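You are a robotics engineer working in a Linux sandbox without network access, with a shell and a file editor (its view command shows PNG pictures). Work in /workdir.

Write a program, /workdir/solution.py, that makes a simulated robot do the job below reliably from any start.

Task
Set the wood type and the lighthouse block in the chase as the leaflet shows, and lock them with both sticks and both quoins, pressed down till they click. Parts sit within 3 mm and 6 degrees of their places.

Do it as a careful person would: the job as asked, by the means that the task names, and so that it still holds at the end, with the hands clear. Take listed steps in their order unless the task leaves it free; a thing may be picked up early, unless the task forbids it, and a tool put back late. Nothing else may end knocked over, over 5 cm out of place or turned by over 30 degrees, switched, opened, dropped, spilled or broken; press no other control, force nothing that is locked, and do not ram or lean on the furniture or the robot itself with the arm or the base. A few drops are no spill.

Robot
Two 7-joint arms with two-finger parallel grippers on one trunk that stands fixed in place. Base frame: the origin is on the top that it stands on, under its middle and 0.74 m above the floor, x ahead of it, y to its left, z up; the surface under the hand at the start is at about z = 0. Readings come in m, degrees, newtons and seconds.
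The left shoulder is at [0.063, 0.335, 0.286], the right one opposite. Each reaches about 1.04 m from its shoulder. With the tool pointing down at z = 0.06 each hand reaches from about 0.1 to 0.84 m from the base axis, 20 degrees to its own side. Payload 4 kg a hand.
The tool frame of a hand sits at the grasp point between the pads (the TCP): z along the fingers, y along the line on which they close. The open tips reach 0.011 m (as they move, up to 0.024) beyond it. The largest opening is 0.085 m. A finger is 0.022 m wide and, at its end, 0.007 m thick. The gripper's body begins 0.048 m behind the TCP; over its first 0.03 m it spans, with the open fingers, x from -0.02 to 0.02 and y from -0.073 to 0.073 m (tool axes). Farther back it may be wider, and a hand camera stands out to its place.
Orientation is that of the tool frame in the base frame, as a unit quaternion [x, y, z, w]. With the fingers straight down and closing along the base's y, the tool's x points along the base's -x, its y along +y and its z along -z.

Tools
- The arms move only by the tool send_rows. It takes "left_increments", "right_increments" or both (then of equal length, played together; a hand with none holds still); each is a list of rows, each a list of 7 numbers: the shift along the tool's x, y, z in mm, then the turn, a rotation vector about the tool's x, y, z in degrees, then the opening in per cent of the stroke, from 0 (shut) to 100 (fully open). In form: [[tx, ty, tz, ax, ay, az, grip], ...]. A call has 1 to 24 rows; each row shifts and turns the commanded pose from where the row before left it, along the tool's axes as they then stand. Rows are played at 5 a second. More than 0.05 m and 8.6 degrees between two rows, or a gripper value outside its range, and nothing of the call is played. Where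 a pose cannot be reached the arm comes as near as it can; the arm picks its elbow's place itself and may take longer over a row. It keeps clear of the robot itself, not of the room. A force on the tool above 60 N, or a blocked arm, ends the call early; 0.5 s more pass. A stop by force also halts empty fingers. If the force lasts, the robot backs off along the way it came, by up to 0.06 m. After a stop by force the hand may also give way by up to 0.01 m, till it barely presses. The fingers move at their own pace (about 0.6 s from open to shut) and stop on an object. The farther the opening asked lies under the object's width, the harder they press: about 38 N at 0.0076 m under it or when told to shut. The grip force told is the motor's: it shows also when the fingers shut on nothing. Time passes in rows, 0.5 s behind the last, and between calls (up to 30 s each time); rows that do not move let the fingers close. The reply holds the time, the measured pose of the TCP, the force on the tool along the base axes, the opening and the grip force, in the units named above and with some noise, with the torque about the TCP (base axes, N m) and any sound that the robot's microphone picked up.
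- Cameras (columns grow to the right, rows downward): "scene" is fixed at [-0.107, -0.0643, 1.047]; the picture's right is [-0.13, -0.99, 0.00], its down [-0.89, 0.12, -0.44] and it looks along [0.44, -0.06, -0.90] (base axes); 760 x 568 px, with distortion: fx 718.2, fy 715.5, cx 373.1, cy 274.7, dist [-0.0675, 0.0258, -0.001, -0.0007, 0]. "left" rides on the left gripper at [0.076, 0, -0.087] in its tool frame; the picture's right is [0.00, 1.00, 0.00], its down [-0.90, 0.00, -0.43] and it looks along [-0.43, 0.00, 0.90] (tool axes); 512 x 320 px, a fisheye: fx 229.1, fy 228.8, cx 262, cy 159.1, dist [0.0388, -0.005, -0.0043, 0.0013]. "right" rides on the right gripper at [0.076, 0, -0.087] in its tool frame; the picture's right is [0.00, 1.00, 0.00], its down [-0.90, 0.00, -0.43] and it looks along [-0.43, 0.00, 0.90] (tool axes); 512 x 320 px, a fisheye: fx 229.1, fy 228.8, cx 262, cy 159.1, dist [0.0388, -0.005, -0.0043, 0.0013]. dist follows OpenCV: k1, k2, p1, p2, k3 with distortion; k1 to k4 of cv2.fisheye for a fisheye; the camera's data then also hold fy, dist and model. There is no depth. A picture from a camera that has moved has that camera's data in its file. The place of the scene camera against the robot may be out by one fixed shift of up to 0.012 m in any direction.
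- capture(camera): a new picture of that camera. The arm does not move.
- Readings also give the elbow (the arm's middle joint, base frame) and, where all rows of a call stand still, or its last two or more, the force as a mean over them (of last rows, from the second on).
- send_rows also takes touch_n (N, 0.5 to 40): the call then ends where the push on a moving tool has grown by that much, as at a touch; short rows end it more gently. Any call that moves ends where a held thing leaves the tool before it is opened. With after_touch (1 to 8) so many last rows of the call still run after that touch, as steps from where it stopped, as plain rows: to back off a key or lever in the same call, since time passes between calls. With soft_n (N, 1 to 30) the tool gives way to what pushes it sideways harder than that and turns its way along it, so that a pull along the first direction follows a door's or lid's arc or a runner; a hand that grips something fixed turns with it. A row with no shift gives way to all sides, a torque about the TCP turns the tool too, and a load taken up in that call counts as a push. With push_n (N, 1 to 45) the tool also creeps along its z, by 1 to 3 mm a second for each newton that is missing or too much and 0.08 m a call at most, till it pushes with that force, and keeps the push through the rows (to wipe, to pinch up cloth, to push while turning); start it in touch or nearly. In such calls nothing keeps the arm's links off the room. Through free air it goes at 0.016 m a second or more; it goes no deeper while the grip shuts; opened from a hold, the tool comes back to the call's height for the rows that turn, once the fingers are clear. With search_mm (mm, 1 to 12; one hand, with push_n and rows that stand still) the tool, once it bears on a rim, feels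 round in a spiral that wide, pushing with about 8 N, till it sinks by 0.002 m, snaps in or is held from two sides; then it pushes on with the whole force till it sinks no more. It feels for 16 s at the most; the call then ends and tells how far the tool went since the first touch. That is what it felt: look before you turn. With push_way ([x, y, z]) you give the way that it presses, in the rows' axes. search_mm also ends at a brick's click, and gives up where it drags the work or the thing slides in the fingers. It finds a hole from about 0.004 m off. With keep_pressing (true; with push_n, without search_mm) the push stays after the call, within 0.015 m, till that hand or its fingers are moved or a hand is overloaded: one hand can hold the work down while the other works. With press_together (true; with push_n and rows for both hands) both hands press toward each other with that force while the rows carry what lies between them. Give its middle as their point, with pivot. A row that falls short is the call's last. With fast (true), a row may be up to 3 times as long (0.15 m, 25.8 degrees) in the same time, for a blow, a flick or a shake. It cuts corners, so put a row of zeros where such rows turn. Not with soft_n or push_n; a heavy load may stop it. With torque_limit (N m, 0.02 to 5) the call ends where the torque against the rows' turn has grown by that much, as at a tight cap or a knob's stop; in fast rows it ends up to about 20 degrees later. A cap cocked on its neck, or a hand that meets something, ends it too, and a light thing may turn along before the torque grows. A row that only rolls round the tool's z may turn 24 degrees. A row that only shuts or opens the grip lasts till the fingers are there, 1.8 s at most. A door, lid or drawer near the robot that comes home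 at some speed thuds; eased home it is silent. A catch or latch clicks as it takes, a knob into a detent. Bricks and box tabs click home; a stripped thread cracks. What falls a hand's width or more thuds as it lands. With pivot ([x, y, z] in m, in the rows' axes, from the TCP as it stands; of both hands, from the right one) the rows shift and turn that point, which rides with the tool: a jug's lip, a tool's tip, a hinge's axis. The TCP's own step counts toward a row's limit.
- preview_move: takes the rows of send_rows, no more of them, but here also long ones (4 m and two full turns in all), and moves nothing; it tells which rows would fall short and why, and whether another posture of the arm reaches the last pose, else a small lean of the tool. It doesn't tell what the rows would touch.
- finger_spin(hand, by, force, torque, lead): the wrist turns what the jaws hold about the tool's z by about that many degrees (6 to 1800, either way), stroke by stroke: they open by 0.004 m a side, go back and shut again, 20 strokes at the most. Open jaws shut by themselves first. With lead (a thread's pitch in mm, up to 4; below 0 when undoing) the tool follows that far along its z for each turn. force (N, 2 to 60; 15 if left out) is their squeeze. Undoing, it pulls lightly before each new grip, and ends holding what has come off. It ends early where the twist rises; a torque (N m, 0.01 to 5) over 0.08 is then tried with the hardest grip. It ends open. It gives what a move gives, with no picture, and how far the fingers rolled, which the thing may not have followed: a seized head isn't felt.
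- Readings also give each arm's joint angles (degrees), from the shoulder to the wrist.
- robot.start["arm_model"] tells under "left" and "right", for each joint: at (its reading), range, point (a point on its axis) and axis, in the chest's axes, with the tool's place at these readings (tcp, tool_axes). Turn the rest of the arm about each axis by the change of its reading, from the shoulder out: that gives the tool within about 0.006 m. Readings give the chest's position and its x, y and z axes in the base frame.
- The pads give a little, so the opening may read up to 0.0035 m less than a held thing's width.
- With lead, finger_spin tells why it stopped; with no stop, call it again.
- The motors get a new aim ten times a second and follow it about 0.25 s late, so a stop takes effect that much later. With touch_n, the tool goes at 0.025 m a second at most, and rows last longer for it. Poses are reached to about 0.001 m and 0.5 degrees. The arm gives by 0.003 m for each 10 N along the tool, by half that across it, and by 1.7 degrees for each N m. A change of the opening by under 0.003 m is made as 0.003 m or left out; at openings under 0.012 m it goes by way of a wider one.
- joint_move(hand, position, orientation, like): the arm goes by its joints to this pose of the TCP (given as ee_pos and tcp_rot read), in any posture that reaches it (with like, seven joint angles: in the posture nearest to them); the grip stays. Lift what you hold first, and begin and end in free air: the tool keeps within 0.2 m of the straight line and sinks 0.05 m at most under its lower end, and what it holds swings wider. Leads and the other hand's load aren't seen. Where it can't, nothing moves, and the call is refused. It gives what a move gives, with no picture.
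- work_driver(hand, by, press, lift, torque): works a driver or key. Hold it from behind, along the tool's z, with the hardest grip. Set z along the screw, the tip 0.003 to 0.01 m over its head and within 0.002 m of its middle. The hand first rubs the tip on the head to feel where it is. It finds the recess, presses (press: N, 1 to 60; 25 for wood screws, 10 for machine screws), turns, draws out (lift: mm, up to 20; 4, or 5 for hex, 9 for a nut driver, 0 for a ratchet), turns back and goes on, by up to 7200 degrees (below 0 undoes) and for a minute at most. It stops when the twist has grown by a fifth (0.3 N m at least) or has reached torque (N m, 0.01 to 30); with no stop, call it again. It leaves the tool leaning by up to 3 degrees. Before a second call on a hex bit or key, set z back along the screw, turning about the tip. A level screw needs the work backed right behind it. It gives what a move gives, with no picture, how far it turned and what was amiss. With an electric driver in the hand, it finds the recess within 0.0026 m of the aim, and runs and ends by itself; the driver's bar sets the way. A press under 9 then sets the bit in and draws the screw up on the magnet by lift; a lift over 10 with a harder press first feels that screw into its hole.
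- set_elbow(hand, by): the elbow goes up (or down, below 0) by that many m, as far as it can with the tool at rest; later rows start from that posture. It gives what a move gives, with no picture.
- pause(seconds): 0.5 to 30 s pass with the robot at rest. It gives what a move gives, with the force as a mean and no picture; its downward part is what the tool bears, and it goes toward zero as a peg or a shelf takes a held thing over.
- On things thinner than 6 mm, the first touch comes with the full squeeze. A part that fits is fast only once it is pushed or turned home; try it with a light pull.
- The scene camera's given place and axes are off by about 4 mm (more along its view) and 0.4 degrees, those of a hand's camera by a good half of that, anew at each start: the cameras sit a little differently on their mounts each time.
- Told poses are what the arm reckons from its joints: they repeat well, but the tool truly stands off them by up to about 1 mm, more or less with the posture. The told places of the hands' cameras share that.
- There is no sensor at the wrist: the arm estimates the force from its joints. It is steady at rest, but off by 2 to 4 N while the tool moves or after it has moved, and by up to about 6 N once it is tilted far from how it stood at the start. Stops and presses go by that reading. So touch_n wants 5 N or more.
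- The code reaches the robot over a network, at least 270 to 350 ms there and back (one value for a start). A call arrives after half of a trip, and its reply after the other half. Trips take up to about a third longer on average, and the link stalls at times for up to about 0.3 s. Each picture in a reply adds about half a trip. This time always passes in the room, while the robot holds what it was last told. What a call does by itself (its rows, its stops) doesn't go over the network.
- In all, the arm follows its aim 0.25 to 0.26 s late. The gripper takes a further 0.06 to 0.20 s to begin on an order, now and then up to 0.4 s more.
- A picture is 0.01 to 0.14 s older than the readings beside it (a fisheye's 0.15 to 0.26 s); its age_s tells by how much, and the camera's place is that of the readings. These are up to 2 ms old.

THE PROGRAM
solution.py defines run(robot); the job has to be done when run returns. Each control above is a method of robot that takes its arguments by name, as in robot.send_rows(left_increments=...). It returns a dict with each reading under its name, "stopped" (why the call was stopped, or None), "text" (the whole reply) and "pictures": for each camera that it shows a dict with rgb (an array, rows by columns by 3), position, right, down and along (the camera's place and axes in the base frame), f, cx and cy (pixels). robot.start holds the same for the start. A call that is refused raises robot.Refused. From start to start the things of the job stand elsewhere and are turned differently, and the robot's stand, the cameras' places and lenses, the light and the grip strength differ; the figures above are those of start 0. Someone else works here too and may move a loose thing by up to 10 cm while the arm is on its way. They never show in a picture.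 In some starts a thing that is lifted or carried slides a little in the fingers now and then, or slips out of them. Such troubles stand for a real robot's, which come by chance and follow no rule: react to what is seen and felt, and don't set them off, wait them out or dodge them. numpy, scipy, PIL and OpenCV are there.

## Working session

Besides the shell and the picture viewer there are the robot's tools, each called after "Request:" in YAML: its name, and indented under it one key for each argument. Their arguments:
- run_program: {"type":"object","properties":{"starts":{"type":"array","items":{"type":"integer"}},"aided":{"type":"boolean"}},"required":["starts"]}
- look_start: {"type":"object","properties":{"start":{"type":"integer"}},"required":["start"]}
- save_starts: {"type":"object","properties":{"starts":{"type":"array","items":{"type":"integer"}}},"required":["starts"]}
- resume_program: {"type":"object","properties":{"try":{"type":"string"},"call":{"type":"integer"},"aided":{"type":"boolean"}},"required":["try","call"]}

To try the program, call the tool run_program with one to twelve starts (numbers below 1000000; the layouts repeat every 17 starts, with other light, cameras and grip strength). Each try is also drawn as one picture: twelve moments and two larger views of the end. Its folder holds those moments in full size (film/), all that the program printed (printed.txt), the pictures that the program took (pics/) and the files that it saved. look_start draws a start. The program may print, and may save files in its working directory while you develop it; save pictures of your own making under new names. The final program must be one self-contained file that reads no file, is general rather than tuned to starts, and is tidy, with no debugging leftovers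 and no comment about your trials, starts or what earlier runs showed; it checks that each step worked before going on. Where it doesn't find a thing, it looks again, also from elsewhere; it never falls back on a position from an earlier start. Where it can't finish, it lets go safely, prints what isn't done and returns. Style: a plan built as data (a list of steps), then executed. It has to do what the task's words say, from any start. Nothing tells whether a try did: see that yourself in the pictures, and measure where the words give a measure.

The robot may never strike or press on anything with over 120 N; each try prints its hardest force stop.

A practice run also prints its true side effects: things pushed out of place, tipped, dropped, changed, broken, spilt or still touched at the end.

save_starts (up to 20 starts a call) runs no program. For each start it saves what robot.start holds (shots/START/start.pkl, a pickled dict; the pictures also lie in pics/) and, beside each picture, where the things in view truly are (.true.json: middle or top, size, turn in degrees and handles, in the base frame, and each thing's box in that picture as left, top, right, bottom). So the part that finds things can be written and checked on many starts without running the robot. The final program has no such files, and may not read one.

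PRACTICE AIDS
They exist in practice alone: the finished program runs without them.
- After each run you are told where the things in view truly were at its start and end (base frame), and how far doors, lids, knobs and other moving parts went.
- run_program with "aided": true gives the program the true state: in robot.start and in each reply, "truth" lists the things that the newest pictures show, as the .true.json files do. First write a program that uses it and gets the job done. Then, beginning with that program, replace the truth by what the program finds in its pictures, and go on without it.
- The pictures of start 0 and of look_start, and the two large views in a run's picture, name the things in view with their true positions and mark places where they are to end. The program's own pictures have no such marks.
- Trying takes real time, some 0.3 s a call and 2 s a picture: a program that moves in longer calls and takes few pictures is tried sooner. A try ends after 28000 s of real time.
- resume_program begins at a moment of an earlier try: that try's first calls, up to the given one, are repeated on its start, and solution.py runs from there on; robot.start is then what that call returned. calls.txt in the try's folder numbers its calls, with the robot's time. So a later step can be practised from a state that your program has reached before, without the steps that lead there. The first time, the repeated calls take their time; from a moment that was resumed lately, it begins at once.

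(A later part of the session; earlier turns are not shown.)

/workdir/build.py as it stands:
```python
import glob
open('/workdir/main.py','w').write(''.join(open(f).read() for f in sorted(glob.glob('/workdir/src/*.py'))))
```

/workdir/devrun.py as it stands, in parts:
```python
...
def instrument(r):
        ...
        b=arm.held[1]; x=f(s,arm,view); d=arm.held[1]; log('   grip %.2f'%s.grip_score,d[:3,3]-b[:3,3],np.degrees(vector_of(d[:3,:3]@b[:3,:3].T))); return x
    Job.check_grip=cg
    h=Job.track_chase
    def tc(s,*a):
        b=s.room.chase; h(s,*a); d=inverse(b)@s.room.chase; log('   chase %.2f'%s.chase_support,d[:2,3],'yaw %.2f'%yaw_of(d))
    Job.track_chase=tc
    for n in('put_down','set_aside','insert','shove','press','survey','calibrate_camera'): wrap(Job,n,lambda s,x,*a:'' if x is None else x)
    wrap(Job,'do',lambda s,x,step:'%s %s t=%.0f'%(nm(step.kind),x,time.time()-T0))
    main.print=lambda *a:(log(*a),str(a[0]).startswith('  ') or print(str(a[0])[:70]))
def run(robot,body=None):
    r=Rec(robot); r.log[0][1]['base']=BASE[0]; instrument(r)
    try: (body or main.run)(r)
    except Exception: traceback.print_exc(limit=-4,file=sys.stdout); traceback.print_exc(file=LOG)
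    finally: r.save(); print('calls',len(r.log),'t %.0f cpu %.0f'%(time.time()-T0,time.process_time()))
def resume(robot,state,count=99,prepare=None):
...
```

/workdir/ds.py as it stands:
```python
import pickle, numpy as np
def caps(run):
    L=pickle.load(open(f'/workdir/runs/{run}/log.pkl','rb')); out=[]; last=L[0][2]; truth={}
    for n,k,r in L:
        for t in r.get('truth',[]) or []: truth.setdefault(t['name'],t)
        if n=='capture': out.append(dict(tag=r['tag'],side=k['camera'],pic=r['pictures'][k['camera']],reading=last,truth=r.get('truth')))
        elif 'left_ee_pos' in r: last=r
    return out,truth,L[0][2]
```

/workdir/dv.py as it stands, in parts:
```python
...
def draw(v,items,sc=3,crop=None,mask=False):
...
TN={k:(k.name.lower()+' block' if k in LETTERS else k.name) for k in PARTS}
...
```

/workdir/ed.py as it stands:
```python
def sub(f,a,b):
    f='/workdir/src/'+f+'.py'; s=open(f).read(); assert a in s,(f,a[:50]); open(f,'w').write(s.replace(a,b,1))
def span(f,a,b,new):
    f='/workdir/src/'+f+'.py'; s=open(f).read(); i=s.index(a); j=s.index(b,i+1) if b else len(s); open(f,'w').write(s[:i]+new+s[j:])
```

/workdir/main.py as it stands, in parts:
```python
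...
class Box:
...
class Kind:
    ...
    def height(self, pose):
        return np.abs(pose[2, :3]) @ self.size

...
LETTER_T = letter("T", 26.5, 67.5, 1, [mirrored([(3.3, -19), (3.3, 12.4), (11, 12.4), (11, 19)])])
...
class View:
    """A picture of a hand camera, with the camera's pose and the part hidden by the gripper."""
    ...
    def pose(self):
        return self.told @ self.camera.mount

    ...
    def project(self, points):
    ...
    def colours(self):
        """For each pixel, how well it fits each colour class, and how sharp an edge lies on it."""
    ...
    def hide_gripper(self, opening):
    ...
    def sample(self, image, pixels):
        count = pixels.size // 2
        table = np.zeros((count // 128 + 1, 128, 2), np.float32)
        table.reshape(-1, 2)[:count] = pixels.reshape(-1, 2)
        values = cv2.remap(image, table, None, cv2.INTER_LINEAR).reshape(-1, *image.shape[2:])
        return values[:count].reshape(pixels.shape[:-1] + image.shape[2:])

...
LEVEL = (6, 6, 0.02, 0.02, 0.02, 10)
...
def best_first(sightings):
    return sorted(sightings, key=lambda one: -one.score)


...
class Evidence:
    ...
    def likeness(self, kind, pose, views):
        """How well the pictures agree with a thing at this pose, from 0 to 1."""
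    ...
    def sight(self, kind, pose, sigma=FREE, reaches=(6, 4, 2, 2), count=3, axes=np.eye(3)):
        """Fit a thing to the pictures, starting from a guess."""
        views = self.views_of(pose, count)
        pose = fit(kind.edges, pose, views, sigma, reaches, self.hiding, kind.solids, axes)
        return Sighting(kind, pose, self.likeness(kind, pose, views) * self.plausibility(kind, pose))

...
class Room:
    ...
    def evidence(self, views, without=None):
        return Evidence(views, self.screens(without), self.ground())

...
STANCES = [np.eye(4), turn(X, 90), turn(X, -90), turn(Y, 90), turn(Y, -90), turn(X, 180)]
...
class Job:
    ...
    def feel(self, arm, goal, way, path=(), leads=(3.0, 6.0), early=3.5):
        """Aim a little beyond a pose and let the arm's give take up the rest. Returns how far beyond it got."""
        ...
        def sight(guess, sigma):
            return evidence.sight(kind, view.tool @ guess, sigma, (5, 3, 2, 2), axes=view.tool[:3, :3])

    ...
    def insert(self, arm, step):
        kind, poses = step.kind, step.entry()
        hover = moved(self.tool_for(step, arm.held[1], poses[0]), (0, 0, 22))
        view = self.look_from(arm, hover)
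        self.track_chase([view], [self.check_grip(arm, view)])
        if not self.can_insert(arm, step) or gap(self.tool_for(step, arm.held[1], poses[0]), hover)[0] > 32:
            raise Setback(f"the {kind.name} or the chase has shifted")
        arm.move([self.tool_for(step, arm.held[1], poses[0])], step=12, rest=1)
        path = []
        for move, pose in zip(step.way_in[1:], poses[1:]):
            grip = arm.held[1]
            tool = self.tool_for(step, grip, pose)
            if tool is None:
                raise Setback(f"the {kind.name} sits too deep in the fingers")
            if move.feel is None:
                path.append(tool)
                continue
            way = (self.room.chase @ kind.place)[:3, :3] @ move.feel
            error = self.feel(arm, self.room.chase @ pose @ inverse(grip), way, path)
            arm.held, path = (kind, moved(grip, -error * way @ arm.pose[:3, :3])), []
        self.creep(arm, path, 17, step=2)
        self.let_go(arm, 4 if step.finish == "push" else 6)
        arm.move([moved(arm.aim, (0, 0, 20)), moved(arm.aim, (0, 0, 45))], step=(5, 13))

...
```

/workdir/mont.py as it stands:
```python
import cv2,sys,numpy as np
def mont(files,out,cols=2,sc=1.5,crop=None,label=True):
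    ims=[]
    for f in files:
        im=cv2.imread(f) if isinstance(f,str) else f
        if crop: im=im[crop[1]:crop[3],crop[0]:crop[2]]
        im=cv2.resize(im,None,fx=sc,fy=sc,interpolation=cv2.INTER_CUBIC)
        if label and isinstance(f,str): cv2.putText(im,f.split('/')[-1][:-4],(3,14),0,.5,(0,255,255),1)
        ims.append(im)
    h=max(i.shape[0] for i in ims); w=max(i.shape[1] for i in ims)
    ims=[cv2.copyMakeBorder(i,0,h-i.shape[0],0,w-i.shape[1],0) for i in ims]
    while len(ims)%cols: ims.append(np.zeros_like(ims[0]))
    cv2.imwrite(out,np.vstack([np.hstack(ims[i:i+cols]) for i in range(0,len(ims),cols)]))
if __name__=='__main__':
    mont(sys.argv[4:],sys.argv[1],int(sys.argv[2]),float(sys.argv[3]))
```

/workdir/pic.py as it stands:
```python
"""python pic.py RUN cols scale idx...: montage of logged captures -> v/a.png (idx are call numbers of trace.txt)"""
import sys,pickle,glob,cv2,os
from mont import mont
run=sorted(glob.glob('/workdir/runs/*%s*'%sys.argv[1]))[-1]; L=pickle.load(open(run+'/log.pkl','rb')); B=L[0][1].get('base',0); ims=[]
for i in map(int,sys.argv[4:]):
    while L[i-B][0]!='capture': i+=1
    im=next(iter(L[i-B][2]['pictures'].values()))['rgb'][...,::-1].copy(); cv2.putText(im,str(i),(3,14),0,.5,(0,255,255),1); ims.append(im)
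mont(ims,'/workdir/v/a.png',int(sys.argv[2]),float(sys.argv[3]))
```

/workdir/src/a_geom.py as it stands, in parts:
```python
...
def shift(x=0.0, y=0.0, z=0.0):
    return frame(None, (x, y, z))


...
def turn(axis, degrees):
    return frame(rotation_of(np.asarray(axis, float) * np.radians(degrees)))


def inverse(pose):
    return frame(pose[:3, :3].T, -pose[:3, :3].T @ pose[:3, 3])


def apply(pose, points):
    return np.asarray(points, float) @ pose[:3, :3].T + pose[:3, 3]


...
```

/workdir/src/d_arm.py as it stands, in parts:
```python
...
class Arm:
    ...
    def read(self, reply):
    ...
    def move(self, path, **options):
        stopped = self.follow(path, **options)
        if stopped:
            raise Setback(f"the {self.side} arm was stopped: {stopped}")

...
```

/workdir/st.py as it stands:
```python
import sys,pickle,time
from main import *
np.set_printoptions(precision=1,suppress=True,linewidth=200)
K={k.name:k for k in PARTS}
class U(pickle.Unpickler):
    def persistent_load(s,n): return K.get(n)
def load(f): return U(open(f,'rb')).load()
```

View /workdir/v/a.png

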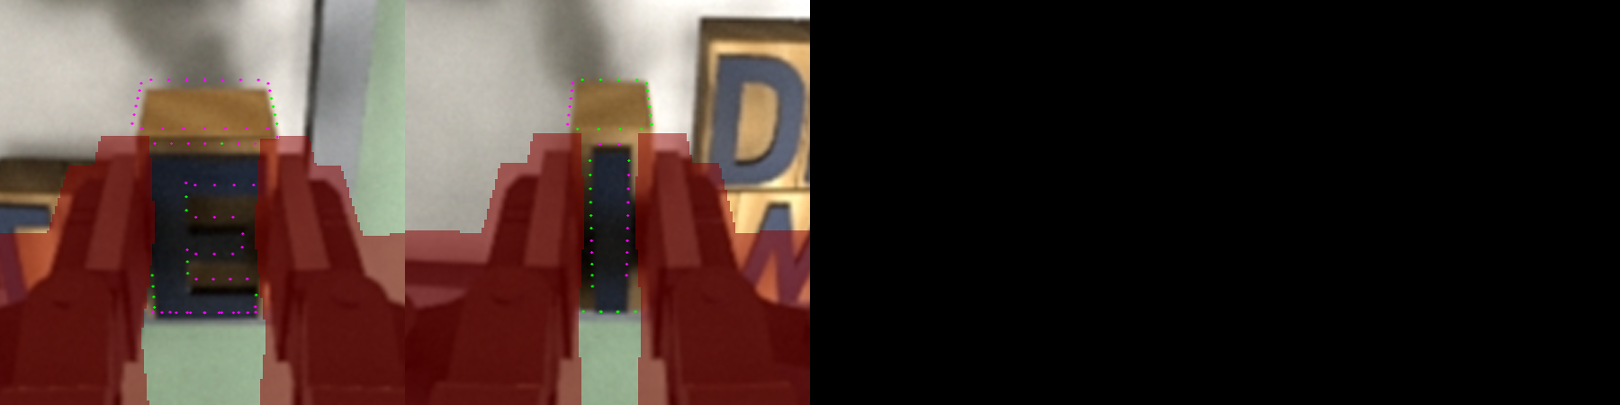

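```bash
cd /workdir && python - <<'E'
from ed import *
sub('h_job','error = self.feel(arm, self.room.chase @ pose @ inverse(grip), way, path)','''error = self.feel(arm, self.room.chase @ pose @ inverse(grip), way, path, (3.0, 6.0, 9.0),
                              9.0 if move.feel[2] else 3.5)''')
E
python build.py; python - <<'E'
s=open('/workdir/devrun.py').read()
s=s.replace("'t %.0f cpu %.0f'%(time.time()-T0,time.process_time()))","'t %.0f cpu %.0f MB %d'%(time.time()-T0,time.process_time(),__import__('resource').getrusage(0).ru_maxrss/1024))")
s=s.replace("str(a[0]).startswith('  ') or print(str(a[0])[:70]))","str(a[0]).startswith(('  ','Setback')) or print(str(a[0])[:50]))")
open('/workdir/devrun.py','w').write(s)
E
cat > sm.sh <<'E'
# summary of a batch: sm.sh 014
for R in $(ls -d /workdir/runs/$1_start* | sort -V); do echo "== ${R##*/}: $(grep -c 'do .* True' $R/trace.txt) set; $(grep ' do ' $R/trace.txt | tail -1)"; grep -B1 -h '^Setback\|Error' $R/trace.txt | grep -v '^--' | sed 's/the commanded pose.*//; s/Setback: //; s/ SETBACK//; s/was stopped: stopped in row [0-9]* ([a-z]* hand)//' | paste - - | awk '{k=$0; sub(/^[0-9-]* /,"",k); if(k==p){n++}else{if(n>0)print "      (+" n ")"; n=0; print "  " substr($0,1,130)}; p=k} END{if(n>0)print "      (+" n ")"}' | head -${2:-12}; done
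E
bash sm.sh 013
```

```text
== 013_start1: 12 set; 406-459 do sq True t=1131
  86-87 insert	the left arm : the held thing left the tool; 
      (+1)
== 013_start2: 1 set; 113-227 do O False t=558
  26-38 calibrate_camera	the chase is not where it was.
  118-121 pick	the right arm was stopped: the arm fell short.
      (+13)
== 013_start5: 0 set; 50-64 do W False t=152
  50-50 inspect	the left arm has no free route.
      (+13)
  50-64 do W False t=152	the left arm has no free route.
  the left arm has no free route.	the left arm has no free route.
```

Request:
run_program:
  starts: [2,3,4,5,6,7,8,9]
  aided: true

```text
start 2: the program ran to its end; ended at 1234 s after 453 calls; force stops 0; side effects: none; picture: runs/014_start2/film.png
truly, at the start (base frame, m): iron chase middle [0.292, -0.065, 0.01], turned -15.0 degrees; letter w block middle [0.197, 0.273, 0.021], turned -125.0 degrees; letter o block middle [0.234, 0.368, 0.021], turned -44.0 degrees; letter l block middle [0.357, 0.171, 0.021], turned 179.0 degrees; letter e block middle [0.284, 0.262, 0.021], turned -62.0 degrees; letter d block middle [0.186, 0.189, 0.019], turned 121.0 degrees; letter i block middle [0.456, 0.224, 0.018], turned -53.0 degrees; letter t block middle [0.277, 0.201, 0.021], turned -54.0 degrees; lighthouse block middle [0.403, -0.275, 0.021], turned 69.0 degrees; short stick middle [0.409, -0.381, 0.019], turned 119.0 degrees; long stick middle [0.236, -0.276, 0.019], turned -76.0 degrees; short quoin middle [0.336, -0.387, 0.016], turned 22.0 degrees; long quoin middle [0.313, -0.314, 0.016], turned 82.0 degrees; forme leaflet middle [0.604, -0.022, 0.133], turned -89.0 degrees; furniture board middle [0.34, -0.3, 0.005], turned -90.0 degrees;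 yellow cloth middle [0.327, -0.625, 0.021], its own corners [[0.269, -0.6, 0.001], [0.299, -0.71, 0.001], [0.358, -0.715, 0.001], [0.422, -0.513, 0.002]], 27% lying open
truly, at the end (base frame, m): iron chase middle [0.292, -0.065, 0.01], turned -15.0 degrees; letter w block middle [0.235, -0.013, 0.018], turned -15.0 degrees; letter o block middle [0.27, -0.022, 0.018], turned 165.0 degrees; letter l block middle [0.295, -0.029, 0.018], turned -15.0 degrees; letter e block middle [0.216, -0.054, 0.018], turned -15.0 degrees; letter d block middle [0.242, -0.061, 0.018], turned -15.0 degrees; letter i block middle [0.262, -0.066, 0.018], turned -15.0 degrees; letter t block middle [0.282, -0.071, 0.018], turned -15.0 degrees; lighthouse block middle [0.328, -0.06, 0.018], turned -15.0 degrees; short stick middle [0.362, -0.069, 0.016], turned 75.0 degrees; long stick middle [0.277, -0.101, 0.016], turned 165.0 degrees; short quoin middle [0.377, -0.073, 0.017], turned -15.0 degrees; long quoin middle [0.267, -0.113, 0.017], turned -15.0 degrees; blue t-shirt middle [0.331, 0.538, 0.032], its own corners (two of the hem, then the upper outer ends) [[0.335, 0.459, 0.001], [0.327, 0.531, 0.001], [0.429, 0.587, 0.001], [0.254, 0.483, 0.001]], the middle of its top edge [0.353, 0.622, 0.005], 21% lying open; yellow cloth middle [0.327, -0.625, 0.021], its own corners [[0.269, -0.6, 0.001], [0.299, -0.71, 0.001], [0.358, -0.715, 0.001], [0.422, -0.513, 0.002]], 27% lying open; furniture board middle [0.34, -0.3, 0.005], turned -90.0 degrees
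The forme is set and locked.
calls 454 t 1300 cpu 90 MB 237

start 3: the program ran to its end; ended at 1293 s after 495 calls; force stops 0; side effects: none; picture: runs/014_start3/film.png
truly, at the start (base frame, m): iron chase middle [0.291, -0.076, 0.01], turned -173.0 degrees; letter w block middle [0.417, 0.202, 0.021], turned 65.0 degrees; letter o block middle [0.27, 0.394, 0.017], turned 63.0 degrees; letter l block middle [0.342, 0.374, 0.021], turned 79.0 degrees; letter e block middle [0.232, 0.309, 0.021], turned 135.0 degrees; letter d block middle [0.426, 0.392, 0.018], turned -133.0 degrees; letter i block middle [0.248, 0.163, 0.021], turned -69.0 degrees; letter t block middle [0.208, 0.243, 0.021], turned -168.0 degrees; lighthouse block middle [0.4, -0.238, 0.021], turned 90.0 degrees; short stick middle [0.487, -0.394, 0.007], turned -104.0 degrees; long stick middle [0.238, -0.221, 0.019], turned 165.0 degrees; short quoin middle [0.297, -0.418, 0.013], turned -90.0 degrees; long quoin middle [0.316, -0.339, 0.016], turned -67.0 degrees; forme leaflet middle [0.595, 0.004, 0.133], turned -93.0 degrees; type board middle [0.312, 0.268, 0.005], turned -89.0 degrees; furniture board middle [0.34, -0.3, 0.005], turned -90.0 degrees
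truly, at the end (base frame, m): iron chase middle [0.291, -0.076, 0.01], turned -173.0 degrees; letter w block middle [0.363, -0.103, 0.018], turned -173.0 degrees; letter o block middle [0.328, -0.107, 0.018], turned -173.0 degrees; letter l block middle [0.302, -0.11, 0.018], turned -173.0 degrees; letter e block middle [0.366, -0.058, 0.018], turned -173.0 degrees; letter d block middle [0.34, -0.061, 0.018], turned -173.0 degrees; letter i block middle [0.319, -0.064, 0.018], turned 7.0 degrees; letter t block middle [0.299, -0.066, 0.018], turned -173.0 degrees; lighthouse block middle [0.26, -0.093, 0.018], turned -173.0 degrees; short stick middle [0.225, -0.097, 0.016], turned -83.0 degrees; long stick middle [0.293, -0.037, 0.016], turned -173.0 degrees; short quoin middle [0.209, -0.099, 0.017], turned 7.0 degrees; long quoin middle [0.298, -0.022, 0.017], turned -173.0 degrees; blue t-shirt middle [0.331, 0.538, 0.032], its own corners (two of the hem, then the upper outer ends) [[0.335, 0.459, 0.001], [0.327, 0.531, 0.001], [0.429, 0.587, 0.001], [0.254, 0.483, 0.001]], the middle of its top edge [0.353, 0.622, 0.005], 21% lying open; yellow cloth middle [0.327, -0.625, 0.021], its own corners [[0.269, -0.6, 0.001], [0.299, -0.71, 0.001], [0.358, -0.715, 0.001], [0.422, -0.513, 0.002]], 27% lying open; furniture board middle [0.34, -0.3, 0.005], turned -90.0 degrees
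The forme is set and locked.
calls 496 t 1453 cpu 91 MB 241

start 4: the program ran to its end; ended at 2438 s after 680 calls; force stops 0; side effects: none; picture: runs/014_start4/film.png
truly, at the start (base frame, m): iron chase middle [0.258, -0.075, 0.01], turned 150.0 degrees; letter w block middle [0.132, 0.262, 0.018], turned -78.0 degrees; letter o block middle [0.192, 0.135, 0.021], turned -126.0 degrees; letter l block middle [0.328, 0.183, 0.021], turned 31.0 degrees; letter e block middle [0.249, 0.212, 0.021], turned 8.0 degrees; letter d block middle [0.214, 0.283, 0.021], turned -30.0 degrees; letter i block middle [0.39, 0.22, 0.021], turned 170.0 degrees; letter t block middle [0.213, 0.364, 0.013], turned -139.0 degrees; lighthouse block middle [0.309, -0.276, 0.021], turned -21.0 degrees; short stick middle [0.354, -0.403, 0.019], turned -93.0 degrees; long stick middle [0.163, -0.342, 0.019], turned -108.0 degrees; short quoin middle [0.302, -0.446, 0.016], turned 77.0 degrees; long quoin middle [0.221, -0.355, 0.016], turned -71.0 degrees; forme leaflet middle [0.54, -0.04, 0.133], turned -94.0 degrees; type board middle [0.27, 0.23, 0.005], turned -90.0 degrees; furniture board middle [0.271, -0.354, 0.005], turned -93.0 degrees
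truly, at the end (base frame, m): iron chase middle [0.258, -0.075, 0.01], turned 150.0 degrees; letter w block middle [0.299, -0.14, 0.018], turned 150.0 degrees; letter o block middle [0.268, -0.122, 0.018], turned 150.0 degrees; letter l block middle [0.245, -0.109, 0.018], turned 150.0 degrees; letter e block middle [0.329, -0.104, 0.018], turned 150.0 degrees; letter d block middle [0.306, -0.092, 0.018], turned 150.0 degrees; letter i block middle [0.288, -0.081, 0.018], turned 150.0 degrees; letter t block middle [0.331, 0.159, 0.021], turned 100.0 degrees; lighthouse block middle [0.309, -0.275, 0.021], turned -21.0 degrees; short stick middle [0.354, -0.403, 0.019], turned -93.0 degrees; long stick middle [0.163, -0.342, 0.019], turned -108.0 degrees; short quoin middle [0.302, -0.446, 0.016], turned 77.0 degrees; long quoin middle [0.221, -0.355, 0.016], turned -71.0 degrees; blue t-shirt middle [0.281, 0.488, 0.032], its own corners (two of the hem, then the upper outer ends) [[0.285, 0.409, 0.001], [0.277, 0.481, 0.001], [0.379, 0.537, 0.001], [0.204, 0.433, 0.001]], the middle of its top edge [0.303, 0.572, 0.005], 21% lying open; yellow cloth middle [0.277, -0.675, 0.021], its own corners [[0.219, -0.65, 0.001], [0.249, -0.76, 0.001], [0.308, -0.765, 0.001], [0.372, -0.563, 0.002]], 27% lying open; furniture board middle [0.271, -0.354, 0.005], turned -93.0 degrees
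Not done: letter T, lighthouse block, long stick, 
calls 681 t 2847 cpu 860 MB 391

start 5: the program ran to its end; ended at 1391 s after 464 calls; force stops 0; side effects: none; picture: runs/014_start5/film.png
truly, at the start (base frame, m): iron chase middle [0.245, -0.197, 0.01], turned 12.0 degrees; letter w block middle [0.408, 0.152, 0.02], turned 37.0 degrees; letter o block middle [0.212, 0.249, 0.021], turned 121.0 degrees; letter l block middle [0.316, 0.208, 0.021], turned -95.0 degrees; letter e block middle [0.177, 0.059, 0.021], turned 145.0 degrees; letter d block middle [0.333, 0.159, 0.021], turned 2.0 degrees; letter i block middle [0.124, 0.239, 0.007], turned 153.0 degrees; letter t block middle [0.163, 0.172, 0.021], turned -116.0 degrees; lighthouse block middle [0.35, -0.388, 0.021], turned 90.0 degrees; short stick middle [0.142, -0.429, 0.007], turned -80.0 degrees; long stick middle [0.417, -0.472, 0.018], turned -27.0 degrees; short quoin middle [0.224, -0.506, 0.016], turned -21.0 degrees; long quoin middle [0.242, -0.362, 0.016], turned 128.0 degrees; forme leaflet middle [0.532, -0.165, 0.133], turned -90.0 degrees; furniture board middle [0.29, -0.45, 0.005], turned -90.0 degrees; yellow cloth middle [0.277, -0.775, 0.021], its own corners [[0.219, -0.75, 0.001], [0.249, -0.86, 0.001], [0.308, -0.865, 0.001], [0.372, -0.663, 0.002]], 27% lying open
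truly, at the end (base frame, m): iron chase middle [0.296, -0.145, 0.01], turned 13.0 degrees; letter w block middle [0.222, -0.125, 0.018], turned 13.0 degrees; letter o block middle [0.257, -0.117, 0.018], turned 13.0 degrees; letter l block middle [0.283, -0.111, 0.018], turned 13.0 degrees; letter e block middle [0.224, -0.171, 0.018], turned 13.0 degrees; letter d block middle [0.249, -0.165, 0.018], turned 13.0 degrees; letter i block middle [0.27, -0.16, 0.018], turned 13.0 degrees; letter t block middle [0.29, -0.156, 0.018], turned 13.0 degrees; lighthouse block middle [0.35, -0.388, 0.021], turned 90.0 degrees; short stick middle [0.142, -0.429, 0.007], turned -80.0 degrees; long stick middle [0.417, -0.472, 0.018], turned -27.0 degrees; short quoin middle [0.224, -0.506, 0.016], turned -21.0 degrees; long quoin middle [0.242, -0.362, 0.016], turned 128.0 degrees; furniture board middle [0.29, -0.45, 0.005], turned -90.0 degrees; blue t-shirt middle [0.281, 0.388, 0.032], its own corners (two of the hem, then the upper outer ends) [[0.285, 0.309, 0.001], [0.277, 0.381, 0.001], [0.379, 0.437, 0.001], [0.204, 0.333, 0.001]], the middle of its top edge [0.303, 0.472, 0.005], 21% lying open; yellow cloth middle [0.277, -0.775, 0.021], its own corners [[0.219, -0.75, 0.001], [0.249, -0.86, 0.001], [0.308, -0.865, 0.001], [0.372, -0.663, 0.002]], 27% lying open
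Not done: lighthouse block, long stick, short stic
calls 465 t 1525 cpu 354 MB 289

start 6: the program ran to its end; ended at 1207 s after 455 calls; force stops 0; side effects: none; picture: runs/014_start6/film.png
truly, at the start (base frame, m): iron chase middle [0.283, -0.122, 0.01], turned 33.0 degrees; letter w block middle [0.455, 0.159, 0.017], turned -72.0 degrees; letter o block middle [0.245, 0.242, 0.021], turned -96.0 degrees; letter l block middle [0.325, 0.241, 0.021], turned 80.0 degrees; letter e block middle [0.167, 0.166, 0.012], turned -132.0 degrees; letter d block middle [0.447, 0.248, 0.018], turned 142.0 degrees; letter i block middle [0.324, 0.174, 0.021], turned 92.0 degrees; letter t block middle [0.246, 0.119, 0.021], turned -20.0 degrees; lighthouse block middle [0.4, -0.338, 0.021], turned 90.0 degrees; short stick middle [0.46, -0.425, 0.019], turned -52.0 degrees; long stick middle [0.25, -0.4, 0.019], turned -90.0 degrees; short quoin middle [0.365, -0.464, 0.016], turned 20.0 degrees; long quoin middle [0.304, -0.376, 0.016], turned 119.0 degrees; forme leaflet middle [0.613, -0.153, 0.133], turned -85.0 degrees; furniture board middle [0.34, -0.4, 0.005], turned -90.0 degrees; type board middle [0.313, 0.201, 0.005], turned -87.0 degrees
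truly, at the end (base frame, m): iron chase middle [0.283, -0.122, 0.01], turned 33.0 degrees; letter w block middle [0.206, -0.13, 0.018], turned 33.0 degrees; letter o block middle [0.236, -0.111, 0.018], turned -147.0 degrees; letter l block middle [0.259, -0.096, 0.018], turned 33.0 degrees; letter e block middle [0.224, -0.171, 0.018], turned 33.0 degrees; letter d block middle [0.246, -0.157, 0.018], turned 33.0 degrees; letter i block middle [0.264, -0.145, 0.018], turned 33.0 degrees; letter t block middle [0.281, -0.134, 0.018], turned 33.0 degrees; lighthouse block middle [0.304, -0.093, 0.018], turned 33.0 degrees; short stick middle [0.333, -0.074, 0.016], turned -57.0 degrees; long stick middle [0.299, -0.158, 0.016], turned -147.0 degrees; short quoin middle [0.347, -0.066, 0.017], turned -147.0 degrees; long quoin middle [0.301, -0.174, 0.017], turned -147.0 degrees; blue t-shirt middle [0.331, 0.438, 0.032], its own corners (two of the hem, then the upper outer ends) [[0.335, 0.359, 0.001], [0.327, 0.431, 0.001], [0.429, 0.487, 0.001], [0.254, 0.383, 0.001]], the middle of its top edge [0.353, 0.522, 0.005], 21% lying open; yellow cloth middle [0.327, -0.725, 0.021], its own corners [[0.269, -0.7, 0.001], [0.299, -0.81, 0.001], [0.358, -0.815, 0.001], [0.422, -0.613, 0.002]], 27% lying open; furniture board middle [0.34, -0.4, 0.005], turned -90.0 degrees
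The forme is set and locked.
calls 456 t 1333 cpu 83 MB 241

start 7: the program ran to its end; ended at 1595 s after 590 calls; force stops 0; side effects: none; picture: runs/014_start7/film.png
truly, at the start (base frame, m): iron chase middle [0.283, -0.186, 0.01], turned -98.0 degrees; letter w block middle [0.244, 0.135, 0.021], turned -107.0 degrees; letter o block middle [0.368, 0.15, 0.021], turned -103.0 degrees; letter l block middle [0.162, 0.148, 0.021], turned 109.0 degrees; letter e block middle [0.158, 0.203, 0.021], turned -161.0 degrees; letter d block middle [0.229, 0.006, 0.017], turned 104.0 degrees; letter i block middle [0.221, 0.228, 0.021], turned 122.0 degrees; letter t block middle [0.114, 0.04, 0.013], turned 1.0 degrees; lighthouse block middle [0.35, -0.388, 0.021], turned 90.0 degrees; short stick middle [0.364, -0.497, 0.019], turned -116.0 degrees; long stick middle [0.207, -0.517, 0.019], turned 108.0 degrees; short quoin middle [0.43, -0.511, 0.007], turned -177.0 degrees; long quoin middle [0.251, -0.341, 0.016], turned 173.0 degrees; forme leaflet middle [0.545, -0.176, 0.133], turned -89.0 degrees; furniture board middle [0.29, -0.45, 0.005], turned -90.0 degrees; yellow cloth middle [0.277, -0.775, 0.021], its own corners [[0.219, -0.75, 0.001], [0.249, -0.86, 0.001], [0.308, -0.865, 0.001], [0.372, -0.662, 0.002]], 27% lying open
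truly, at the end (base frame, m): iron chase middle [0.284, -0.186, 0.01], turned -98.0 degrees; letter w block middle [0.328, -0.123, 0.018], turned -98.0 degrees; letter o block middle [0.323, -0.158, 0.018], turned 82.0 degrees; letter l block middle [0.319, -0.185, 0.018], turned -98.0 degrees; letter e block middle [0.285, -0.109, 0.018], turned -98.0 degrees; letter d block middle [0.282, -0.136, 0.018], turned -98.0 degrees; letter i block middle [0.279, -0.157, 0.018], turned -98.0 degrees; letter t block middle [0.276, -0.177, 0.018], turned -98.0 degrees; lighthouse block middle [0.292, -0.221, 0.018], turned -98.0 degrees; short stick middle [0.288, -0.256, 0.016], turned 172.0 degrees; long stick middle [0.246, -0.175, 0.016], turned -98.0 degrees; short quoin middle [0.286, -0.271, 0.017], turned 82.0 degrees; long quoin middle [0.233, -0.167, 0.017], turned 83.0 degrees; furniture board middle [0.29, -0.45, 0.005], turned -90.0 degrees; yellow cloth middle [0.277, -0.775, 0.021], its own corners [[0.219, -0.75, 0.001], [0.249, -0.86, 0.001], [0.308, -0.865, 0.001], [0.372, -0.662, 0.002]], 27% lying open; blue t-shirt middle [0.281, 0.388, 0.032], its own corners (two of the hem, then the upper outer ends) [[0.285, 0.309, 0.001], [0.277, 0.381, 0.001], [0.379, 0.437, 0.001], [0.204, 0.333, 0.001]], the middle of its top edge [0.303, 0.472, 0.005], 21% lying open
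The forme is set and locked.
calls 591 t 1629 cpu 120 MB 268

start 8: the program ran to its end; ended at 1083 s after 432 calls; force stops 0; side effects: none; picture: runs/014_start8/film.png
truly, at the start (base frame, m): iron chase middle [0.249, -0.078, 0.01], turned -39.0 degrees; letter w block middle [0.384, 0.192, 0.021], turned 73.0 degrees; letter o block middle [0.151, 0.317, 0.021], turned -169.0 degrees; letter l block middle [0.306, 0.171, 0.021], turned -84.0 degrees; letter e block middle [0.248, 0.162, 0.021], turned 22.0 degrees; letter d block middle [0.224, 0.234, 0.021], turned -167.0 degrees; letter i block middle [0.257, 0.321, 0.021], turned -130.0 degrees; letter t block middle [0.163, 0.203, 0.021], turned 67.0 degrees; lighthouse block middle [0.342, -0.274, 0.021], turned 43.0 degrees; short stick middle [0.395, -0.414, 0.019], turned -124.0 degrees; long stick middle [0.197, -0.354, 0.019], turned -92.0 degrees; short quoin middle [0.258, -0.448, 0.016], turned -57.0 degrees; long quoin middle [0.243, -0.32, 0.016], turned -69.0 degrees; forme leaflet middle [0.548, -0.169, 0.133], turned -88.0 degrees; furniture board middle [0.287, -0.358, 0.005], turned -92.0 degrees; type board middle [0.27, 0.23, 0.005], turned -90.0 degrees
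truly, at the end (base frame, m): iron chase middle [0.249, -0.078, 0.01], turned -39.0 degrees; letter w block middle [0.218, -0.007, 0.018], turned -39.0 degrees; letter o block middle [0.246, -0.029, 0.018], turned 141.0 degrees; letter l block middle [0.266, -0.046, 0.018], turned -39.0 degrees; letter e block middle [0.184, -0.036, 0.018], turned -39.0 degrees; letter d block middle [0.204, -0.053, 0.018], turned -39.0 degrees; letter i block middle [0.221, -0.066, 0.018], turned 141.0 degrees; letter t block middle [0.237, -0.079, 0.018], turned -39.0 degrees; lighthouse block middle [0.283, -0.088, 0.018], turned -39.0 degrees; short stick middle [0.31, -0.11, 0.016], turned -129.0 degrees; long stick middle [0.22, -0.103, 0.016], turned 141.0 degrees; short quoin middle [0.322, -0.12, 0.017], turned -39.0 degrees; long quoin middle [0.205, -0.11, 0.017], turned 141.0 degrees; blue t-shirt middle [0.281, 0.488, 0.032], its own corners (two of the hem, then the upper outer ends) [[0.285, 0.409, 0.001], [0.277, 0.481, 0.001], [0.379, 0.537, 0.001], [0.204, 0.433, 0.001]], the middle of its top edge [0.303, 0.572, 0.005], 21% lying open; yellow cloth middle [0.277, -0.675, 0.021], its own corners [[0.219, -0.65, 0.001], [0.249, -0.76, 0.001], [0.308, -0.765, 0.001], [0.372, -0.563, 0.002]], 27% lying open; furniture board middle [0.287, -0.358, 0.005], turned -92.0 degrees
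The forme is set and locked.
calls 433 t 1156 cpu 52 MB 229

start 9: the program ran to its end; ended at 1047 s after 404 calls; force stops 0; side effects: none; picture: runs/014_start9/film.png
truly, at the start (base frame, m): iron chase middle [0.253, -0.095, 0.01], turned -102.0 degrees; letter w block middle [0.276, 0.206, 0.021], turned -7.0 degrees; letter o block middle [0.256, 0.32, 0.021], turned 21.0 degrees; letter l block middle [0.234, 0.131, 0.021], turned -16.0 degrees; letter e block middle [0.133, 0.111, 0.015], turned -161.0 degrees; letter d block middle [0.403, 0.322, 0.019], turned 133.0 degrees; letter i block middle [0.334, 0.244, 0.021], turned 6.0 degrees; letter t block middle [0.196, 0.329, 0.021], turned 67.0 degrees; lighthouse block middle [0.363, -0.293, 0.021], turned 0.0 degrees; short stick middle [0.42, -0.377, 0.018], turned 167.0 degrees; long stick middle [0.2, -0.35, 0.019], turned -90.0 degrees; short quoin middle [0.282, -0.442, 0.016], turned 129.0 degrees; long quoin middle [0.28, -0.379, 0.016], turned 30.0 degrees; forme leaflet middle [0.559, -0.104, 0.133], turned -98.0 degrees; furniture board middle [0.29, -0.35, 0.005], turned -90.0 degrees; type board middle [0.27, 0.23, 0.005], turned -90.0 degrees
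truly, at the end (base frame, m): iron chase middle [0.253, -0.095, 0.01], turned -102.0 degrees; letter w block middle [0.302, -0.036, 0.018], turned -102.0 degrees; letter o block middle [0.294, -0.07, 0.018], turned -102.0 degrees; letter l block middle [0.289, -0.096, 0.018], turned -102.0 degrees; letter e block middle [0.26, -0.019, 0.018], turned -102.0 degrees; letter d block middle [0.255, -0.044, 0.018], turned -102.0 degrees; letter i block middle [0.25, -0.065, 0.018], turned -102.0 degrees; letter t block middle [0.246, -0.085, 0.018], turned -102.0 degrees; lighthouse block middle [0.259, -0.13, 0.018], turned -102.0 degrees; short stick middle [0.252, -0.165, 0.016], turned -12.0 degrees; long stick middle [0.216, -0.081, 0.016], turned 78.0 degrees; short quoin middle [0.248, -0.18, 0.017], turned -102.0 degrees; long quoin middle [0.204, -0.072, 0.017], turned -102.0 degrees; blue t-shirt middle [0.281, 0.488, 0.032], its own corners (two of the hem, then the upper outer ends) [[0.285, 0.409, 0.001], [0.277, 0.481, 0.001], [0.379, 0.537, 0.001], [0.204, 0.433, 0.001]], the middle of its top edge [0.303, 0.572, 0.005], 21% lying open; yellow cloth middle [0.277, -0.675, 0.021], its own corners [[0.219, -0.65, 0.001], [0.249, -0.76, 0.001], [0.308, -0.765, 0.001], [0.372, -0.563, 0.002]], 27% lying open; furniture board middle [0.29, -0.35, 0.005], turned -90.0 degrees
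The forme is set and locked.
calls 405 t 1120 cpu 47 MB 210
```

```bash
cd /workdir
bash sm.sh 014 20
```

```text
== 014_start2: 12 set; 392-451 do sq True t=1292
  91-92 insert	the right arm : the held thing left the tool; 
  229-234 pick	the left arm : the held thing left the tool; 
  274-276 pick	the lighthouse block does not lie as it did.
== 014_start3: 12 set; 440-493 do sq True t=1443
  321-322 put_down	the right arm : the held thing left the tool; 
== 014_start4: 6 set; 225-678 do T False t=2839
  259-262 pick	the letter T does not lie as it did.
      (+3)
  397-403 pick	the fingers did not close on the letter T.
      (+1)
  461-464 pick	the letter T does not lie as it did.
      (+1)
  540-562 survey 	the letter T is nowhere to be seen.
  595-598 pick	the letter T does not lie as it did.
      (+2)
== 014_start5: 7 set; 393-463 do lb False t=1522
  27-38 calibrate_camera	the chase is not where it was.
  249-251 pick	the left arm was stopped: the arm fell short.
  421-423 inspect lb 0.64 [ 350. -388.   20.] lean 0 turns 0	no hand can get at the lighthouse block.
  424-426 inspect lb 0.69 [ 350. -388.   20.] lean 0 turns 0	no hand can get at the lighthouse block.
  427-429 inspect lb 0.58 [ 350. -388.   20.] lean 0 turns 0	no hand can get at the lighthouse block.
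  430-432 inspect lb 0.69 [ 350. -388.   21.] lean 0 turns 0	no hand can get at the lighthouse block.
  433-435 inspect lb 0.66 [ 350. -388.   20.] lean 0 turns 0	no hand can get at the lighthouse block.
  436-438 inspect lb 0.63 [ 350. -388.   20.] lean 0 turns 0	no hand can get at the lighthouse block.
  439-441 inspect lb 0.69 [ 350. -388.   20.] lean 0 turns 0	no hand can get at the lighthouse block.
  442-444 inspect lb 0.58 [ 350. -388.   20.] lean 0 turns 0	no hand can get at the lighthouse block.
  445-447 inspect lb 0.63 [ 350. -388.   20.] lean 0 turns 0	no hand can get at the lighthouse block.
  448-450 inspect lb 0.69 [ 350. -388.   20.] lean 0 turns 0	no hand can get at the lighthouse block.
  451-453 inspect lb 0.68 [ 350. -388.   20.] lean 0 turns 0	no hand can get at the lighthouse block.
      (+1)
  457-459 inspect lb 0.48 [ 350. -388.   20.] lean 0 turns 0	no hand can get at the lighthouse block.
  460-462 inspect lb 0.68 [ 350. -388.   20.] lean 0 turns 0	no hand can get at the lighthouse block.
== 014_start6: 12 set; 400-453 do sq True t=1324
== 014_start7: 12 set; 515-588 do sq True t=1620
  27-39 calibrate_camera	the chase is not where it was.
      (+1)
  276-281 inspect	the right arm has no free route.
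  390-393 insert	the long stick or the chase has shifted.
== 014_start8: 12 set; 379-431 do sq True t=1151
== 014_start9: 12 set; 359-402 do sq True t=1112
```

```bash
cd /workdir && sed -n '/do I True/,$p' runs/014_start4/trace.txt | cut -c1-150 | head -60; sed -n '/do T True/,$p' runs/014_start5/trace.txt | cut -c1-150 | head -24
```

```text
201-225 do I True t=603
225-235 inspect T 0.32 [213. 365.  14.] lean 0 turns 1
235-242 pick right w 43.9/44.0 tz -0.97
  felt [-0. -0. -1.] 3.0 -0.2
242-247 put_down 
247-259 inspect T 0.24 [328. 200.  22.] lean 1 turns 1
259-262 pick SETBACK
Setback: the letter T does not lie as it did.
263-269 inspect None
   chase 0.67 [-0.5  0.2] yaw 0.13
292-292 find_loose ls0.42 lb0.57 lq0.53 ss0.72 sq0.57 T0.15 t=908
269-292 survey 
292-302 inspect T 0.35 [328. 200.  22.] lean 0 turns 1
302-304 pick SETBACK
Setback: the letter T does not lie as it did.
305-311 inspect None
   chase 0.62 [0.1 0.3] yaw -0.01
333-333 find_loose lq0.56 ss0.63 ls0.72 sq0.71 lb0.26 T0.20 t=1111
311-333 survey 
333-344 inspect T 0.34 [328. 200.  22.] lean 0 turns 1
344-347 pick SETBACK
Setback: the letter T does not lie as it did.
348-358 inspect T 0.22 [329. 200.  22.] lean 0 turns 1
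358-360 pick SETBACK
Setback: the letter T does not lie as it did.
361-367 inspect None
   chase 0.65 [ 0.2 -0.1] yaw 0.11
389-389 find_loose ss0.76 lq0.65 sq0.66 ls0.65 lb0.29 T0.19 t=1465
367-389 survey 
389-397 inspect T 0.16 [ 286. -320.   22.] lean 0 turns 1
397-403 pick SETBACK
Setback: the fingers did not close on the letter T.
404-414 inspect T 0.16 [ 288. -321.   22.] lean 0 turns 1
414-420 pick SETBACK
Setback: the fingers did not close on the letter T.
421-429 inspect None
   chase 0.65 [-0.7  0.6] yaw -0.14
452-452 find_loose lb0.44 ls0.55 lq0.64 sq0.71 ss0.46 T0.18 t=1664
429-452 survey 
452-461 inspect T 0.43 [328. 200.  22.] lean 0 turns 1
461-464 pick SETBACK
Setback: the letter T does not lie as it did.
465-471 inspect None
   chase 0.62 [ 0.7 -0.7] yaw 0.06
493-493 find_loose lq0.56 ss0.66 ls0.73 sq0.73 lb0.24 T0.18 t=1848
471-493 survey 
493-504 inspect T 0.40 [328. 200.  22.] lean 0 turns 1
504-507 pick SETBACK
Setback: the letter T does not lie as it did.
508-514 inspect None
   chase 0.66 [0.  0.3] yaw -0.01
536-536 find_loose ls0.64 ss0.76 lq0.64 sq0.67 lb0.29 T0.18 t=2079
514-536 survey 
536-540 inspect None
   chase 0.67 [-0.7  0.3] yaw -0.01
562-562 find_loose lb0.42 lq0.63 ss0.44 sq0.73 ls0.35 t=2166
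540-562 survey 
Setback: the letter T is nowhere to be seen.
   chase 0.64 [ 0.8 -0.3] yaw -0.00
585-585 find_loose lq0.55 ss0.67 ls0.69 sq0.72 lb0.38 T0.16 t=2249
354-393 do T True t=1297
393-397 inspect None
   chase 0.55 [-0.4  0.1] yaw 0.00
421-421 find_loose ls0.50 sq0.59 lq0.60 ss0.38 lb0.20 t=1432
397-421 survey 
421-423 inspect lb 0.64 [ 350. -388.   20.] lean 0 turns 0
Setback: no hand can get at the lighthouse block.
424-426 inspect lb 0.69 [ 350. -388.   20.] lean 0 turns 0
Setback: no hand can get at the lighthouse block.
427-429 inspect lb 0.58 [ 350. -388.   20.] lean 0 turns 0
Setback: no hand can get at the lighthouse block.
430-432 inspect lb 0.69 [ 350. -388.   21.] lean 0 turns 0
Setback: no hand can get at the lighthouse block.
433-435 inspect lb 0.66 [ 350. -388.   20.] lean 0 turns 0
Setback: no hand can get at the lighthouse block.
436-438 inspect lb 0.63 [ 350. -388.   20.] lean 0 turns 0
Setback: no hand can get at the lighthouse block.
439-441 inspect lb 0.69 [ 350. -388.   20.] lean 0 turns 0
Setback: no hand can get at the lighthouse block.
442-444 inspect lb 0.58 [ 350. -388.   20.] lean 0 turns 0
Setback: no hand can get at the lighthouse block.
445-447 inspect lb 0.63 [ 350. -388.   20.] lean 0 turns 0
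Setback: no hand can get at the lighthouse block.
448-450 inspect lb 0.69 [ 350. -388.   20.] lean 0 turns 0
```

```bash
cd /workdir && python pic.py 014_start4 3 1.0 226 229 232 248 251 254 257 260 264; python - <<'E'
import pickle
L=pickle.load(open('/workdir/runs/014_start4/log.pkl','rb'))
for i in (230,243,247,259,600,678):
    r=L[i][2]; print(i,[(q['centre'],q['yaw'],q['tilt'],q['foot_top_z']) for q in r['truth'] if 'letter t' in q['name']])
E
```

```text
230 [([0.213, 0.364, 0.013], -139.0, 90, [0.0, 0.027])]
243 [([0.329, 0.199, 0.057], 123.0, 90, [0.043, 0.07])]
247 [([0.329, 0.199, 0.022], -178.0, 90, [0.009, 0.036])]
259 [([0.329, 0.199, 0.022], -178.0, 90, [0.009, 0.036])]
600 [([0.329, 0.199, 0.022], -178.0, 90, [0.009, 0.036])]
678 [([0.331, 0.159, 0.021], 100.0, 180, [0.009, 0.032])]
```

View /workdir/v/a.png

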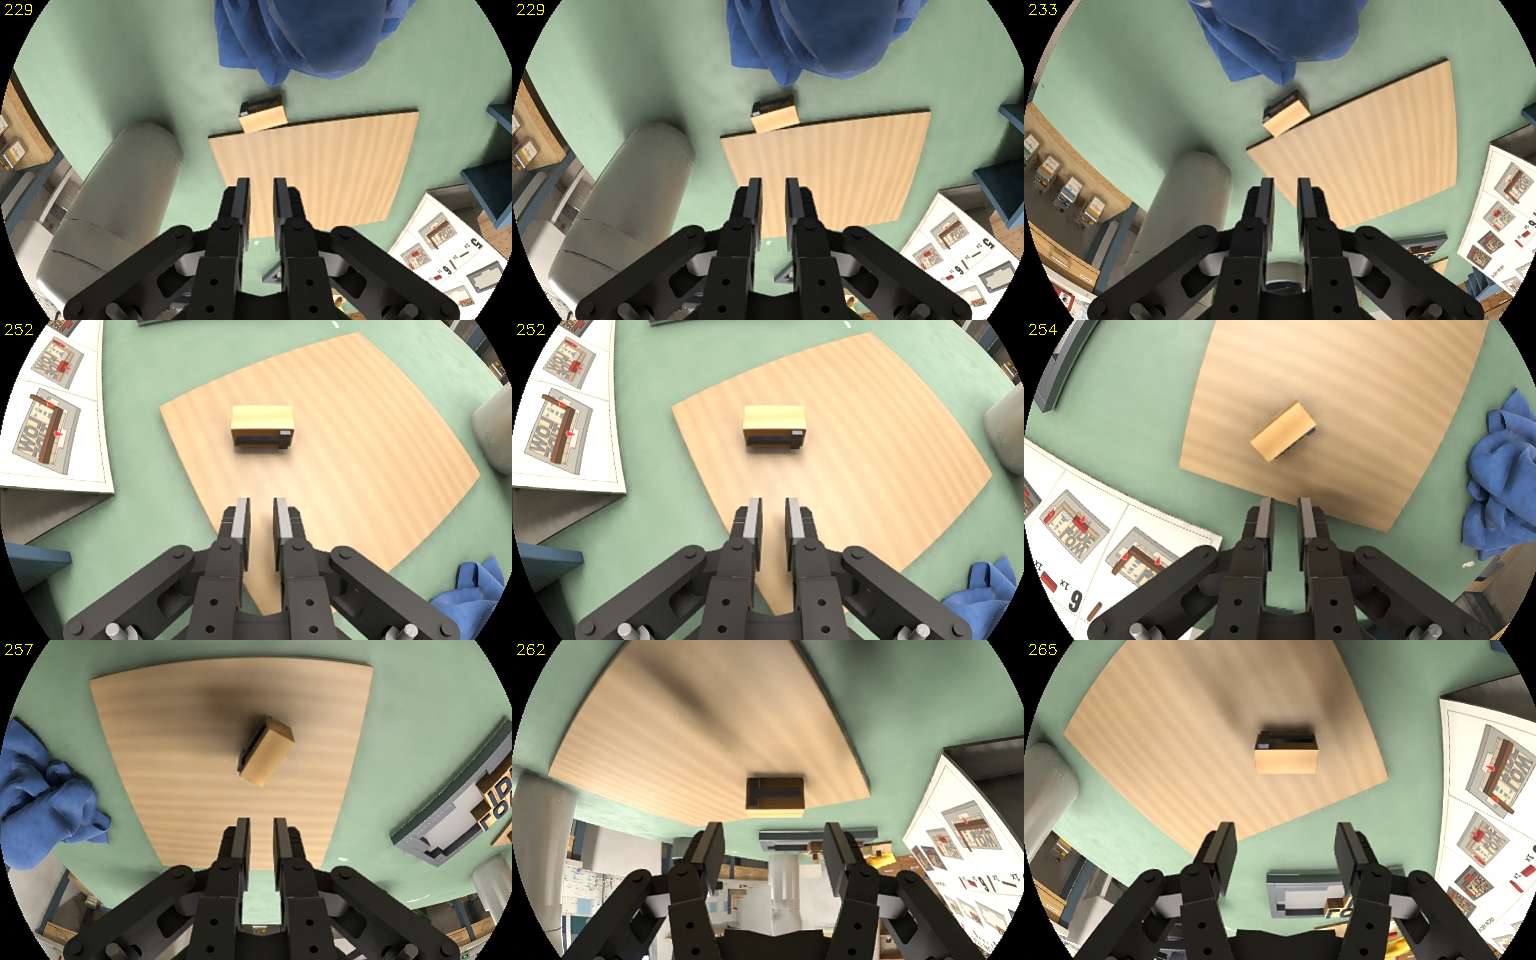

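```bash
cd /workdir && cat > rv.py <<'E'
"""helpers to get at the views and states of a run"""
import sys,pickle,glob,re
from st import *
from dv import draw,TN
from mont import mont
class Run:
    def __init__(s,name):
        s.dir=sorted(glob.glob('/workdir/runs/%s'%name))[-1]; s.L=pickle.load(open(s.dir+'/log.pkl','rb')); s.B=s.L[0][1].get('base',0)
        s.states=sorted(int(f.split('_')[-1][:-4]) for f in glob.glob(s.dir+'/state_*.pkl'))
        s.cams={a.side:a.camera for a in s.job(10**6).arms}
    def job(s,i): return load(s.dir+'/state_%d.pkl'%max([n for n in s.states if n<=i] or s.states[:1]))
    def caps(s,a,b): return [i for i in range(a,min(b+1,len(s.L)+s.B)) if s.L[i-s.B][0]=='capture']
    def view(s,i):
        n,k,r=s.L[i-s.B]; h=k['camera']; v=View(r['pictures'][h],s.cams[h]); v.raw=r['pictures'][h]['rgb']; v.side=h; v.i=i
        v.hide_gripper(s.L[i-s.B-1][2][h+'_grip_width']*1000); v.tag=r['tag']; v.truth={q['name']:q for q in r.get('truth') or []}; return v
    def views(s,a,b): return [s.view(i) for i in s.caps(a,b)]
def true_poses(kind,q):
    """candidate poses that agree with a truth record (tilt 0/90/180 only)"""
    c=np.array(q['centre'])*1000; h=1000*np.diff(q['foot_top_z'])[0]; out=[]
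    for st in STANCES:
        if abs(kind.height(st)-h)<2 and abs(np.degrees(np.arccos(st[2,2]))-q['tilt'])<5:
            out+=[shift(*c)@turn(Z,q['yaw']+a)@st for a in ((0,) if q['tilt']<5 else (0,90,180,270))]
    return out
def show(vs,kind,pose,r=50,cols=5,extra=()):
    mont([draw(v,[(kind.edges,pose,[Box(pose@b.pose,b.half) for b in kind.solids]),*extra],3,(pose[:3,3],r),True) for v in vs],'/workdir/v/a.png',cols,1)
E
python - <<'E'
from rv import *
np.set_printoptions(precision=2)
R=Run('014_start4'); job=R.job(250); vs=R.views(247,268); k=LETTER_T
ev=job.room.evidence(vs)
best=best_first([ev.sight(k,p,LEVEL) for p in true_poses(k,vs[0].truth[TN[k]])])[0]; print(best.score,best.pose)
for v in vs: print(v.i,'%.2f'%ev.likeness(k,best.pose,[v]),ev.detail)
show(vs,k,best.pose,45,4)
ims=[]
for v in vs[:5]:
    c=v.project(best.centre).astype(int); 
    for n in('wood','ink'): ims.append(cv2.cvtColor((v.colours[n][c[1]-45:c[1]+45,c[0]-45:c[0]+45]*255).astype(np.uint8),cv2.COLOR_GRAY2BGR))
mont(ims,'v/b.png',10,1.5)
for v in (vs[0],vs[4]):
    pts=apply(best.pose,k.skin); n=k.normals@best.pose[:3,:3].T; px=v.project(pts); col=v.sample(v.rgb,px)*v.camera.gain
    for nm,m in (('top',n[:,2]>.9),('face wood',(k.normals[:,2]>.9)&~k.inked),('face ink',(k.normals[:,2]>.9)&k.inked)): print(v.i,nm,np.median(col[m],axis=0))
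E
```

```text
0.012808806480574501 [[ -0.     1.     0.06 327.75]
 [  0.    -0.06   1.   199.55]
 [  1.     0.    -0.    22.  ]
 [  0.     0.     0.     1.  ]]
252 0.03 [0.81 0.3  1.   0.18]
254 0.01 [1.   0.11 1.   0.14]
257 0.01 [0.98 0.11 1.   0.15]
259 0.04 [1.   0.32 1.   0.16]
262 0.02 [0.79 0.14 1.   0.29]
265 0.03 [0.96 0.22 1.   0.19]
267 0.04 [0.99 0.31 1.   0.16]
252 top [245.98 247.9  181.6 ]
252 face wood [87.21 65.02 50.22]
252 face ink [76.53 59.19 49.69]
262 top [243.13 231.75 161.35]
262 face wood [69.11 51.53 29.37]
262 face ink [44.09 37.81 31.23]
```

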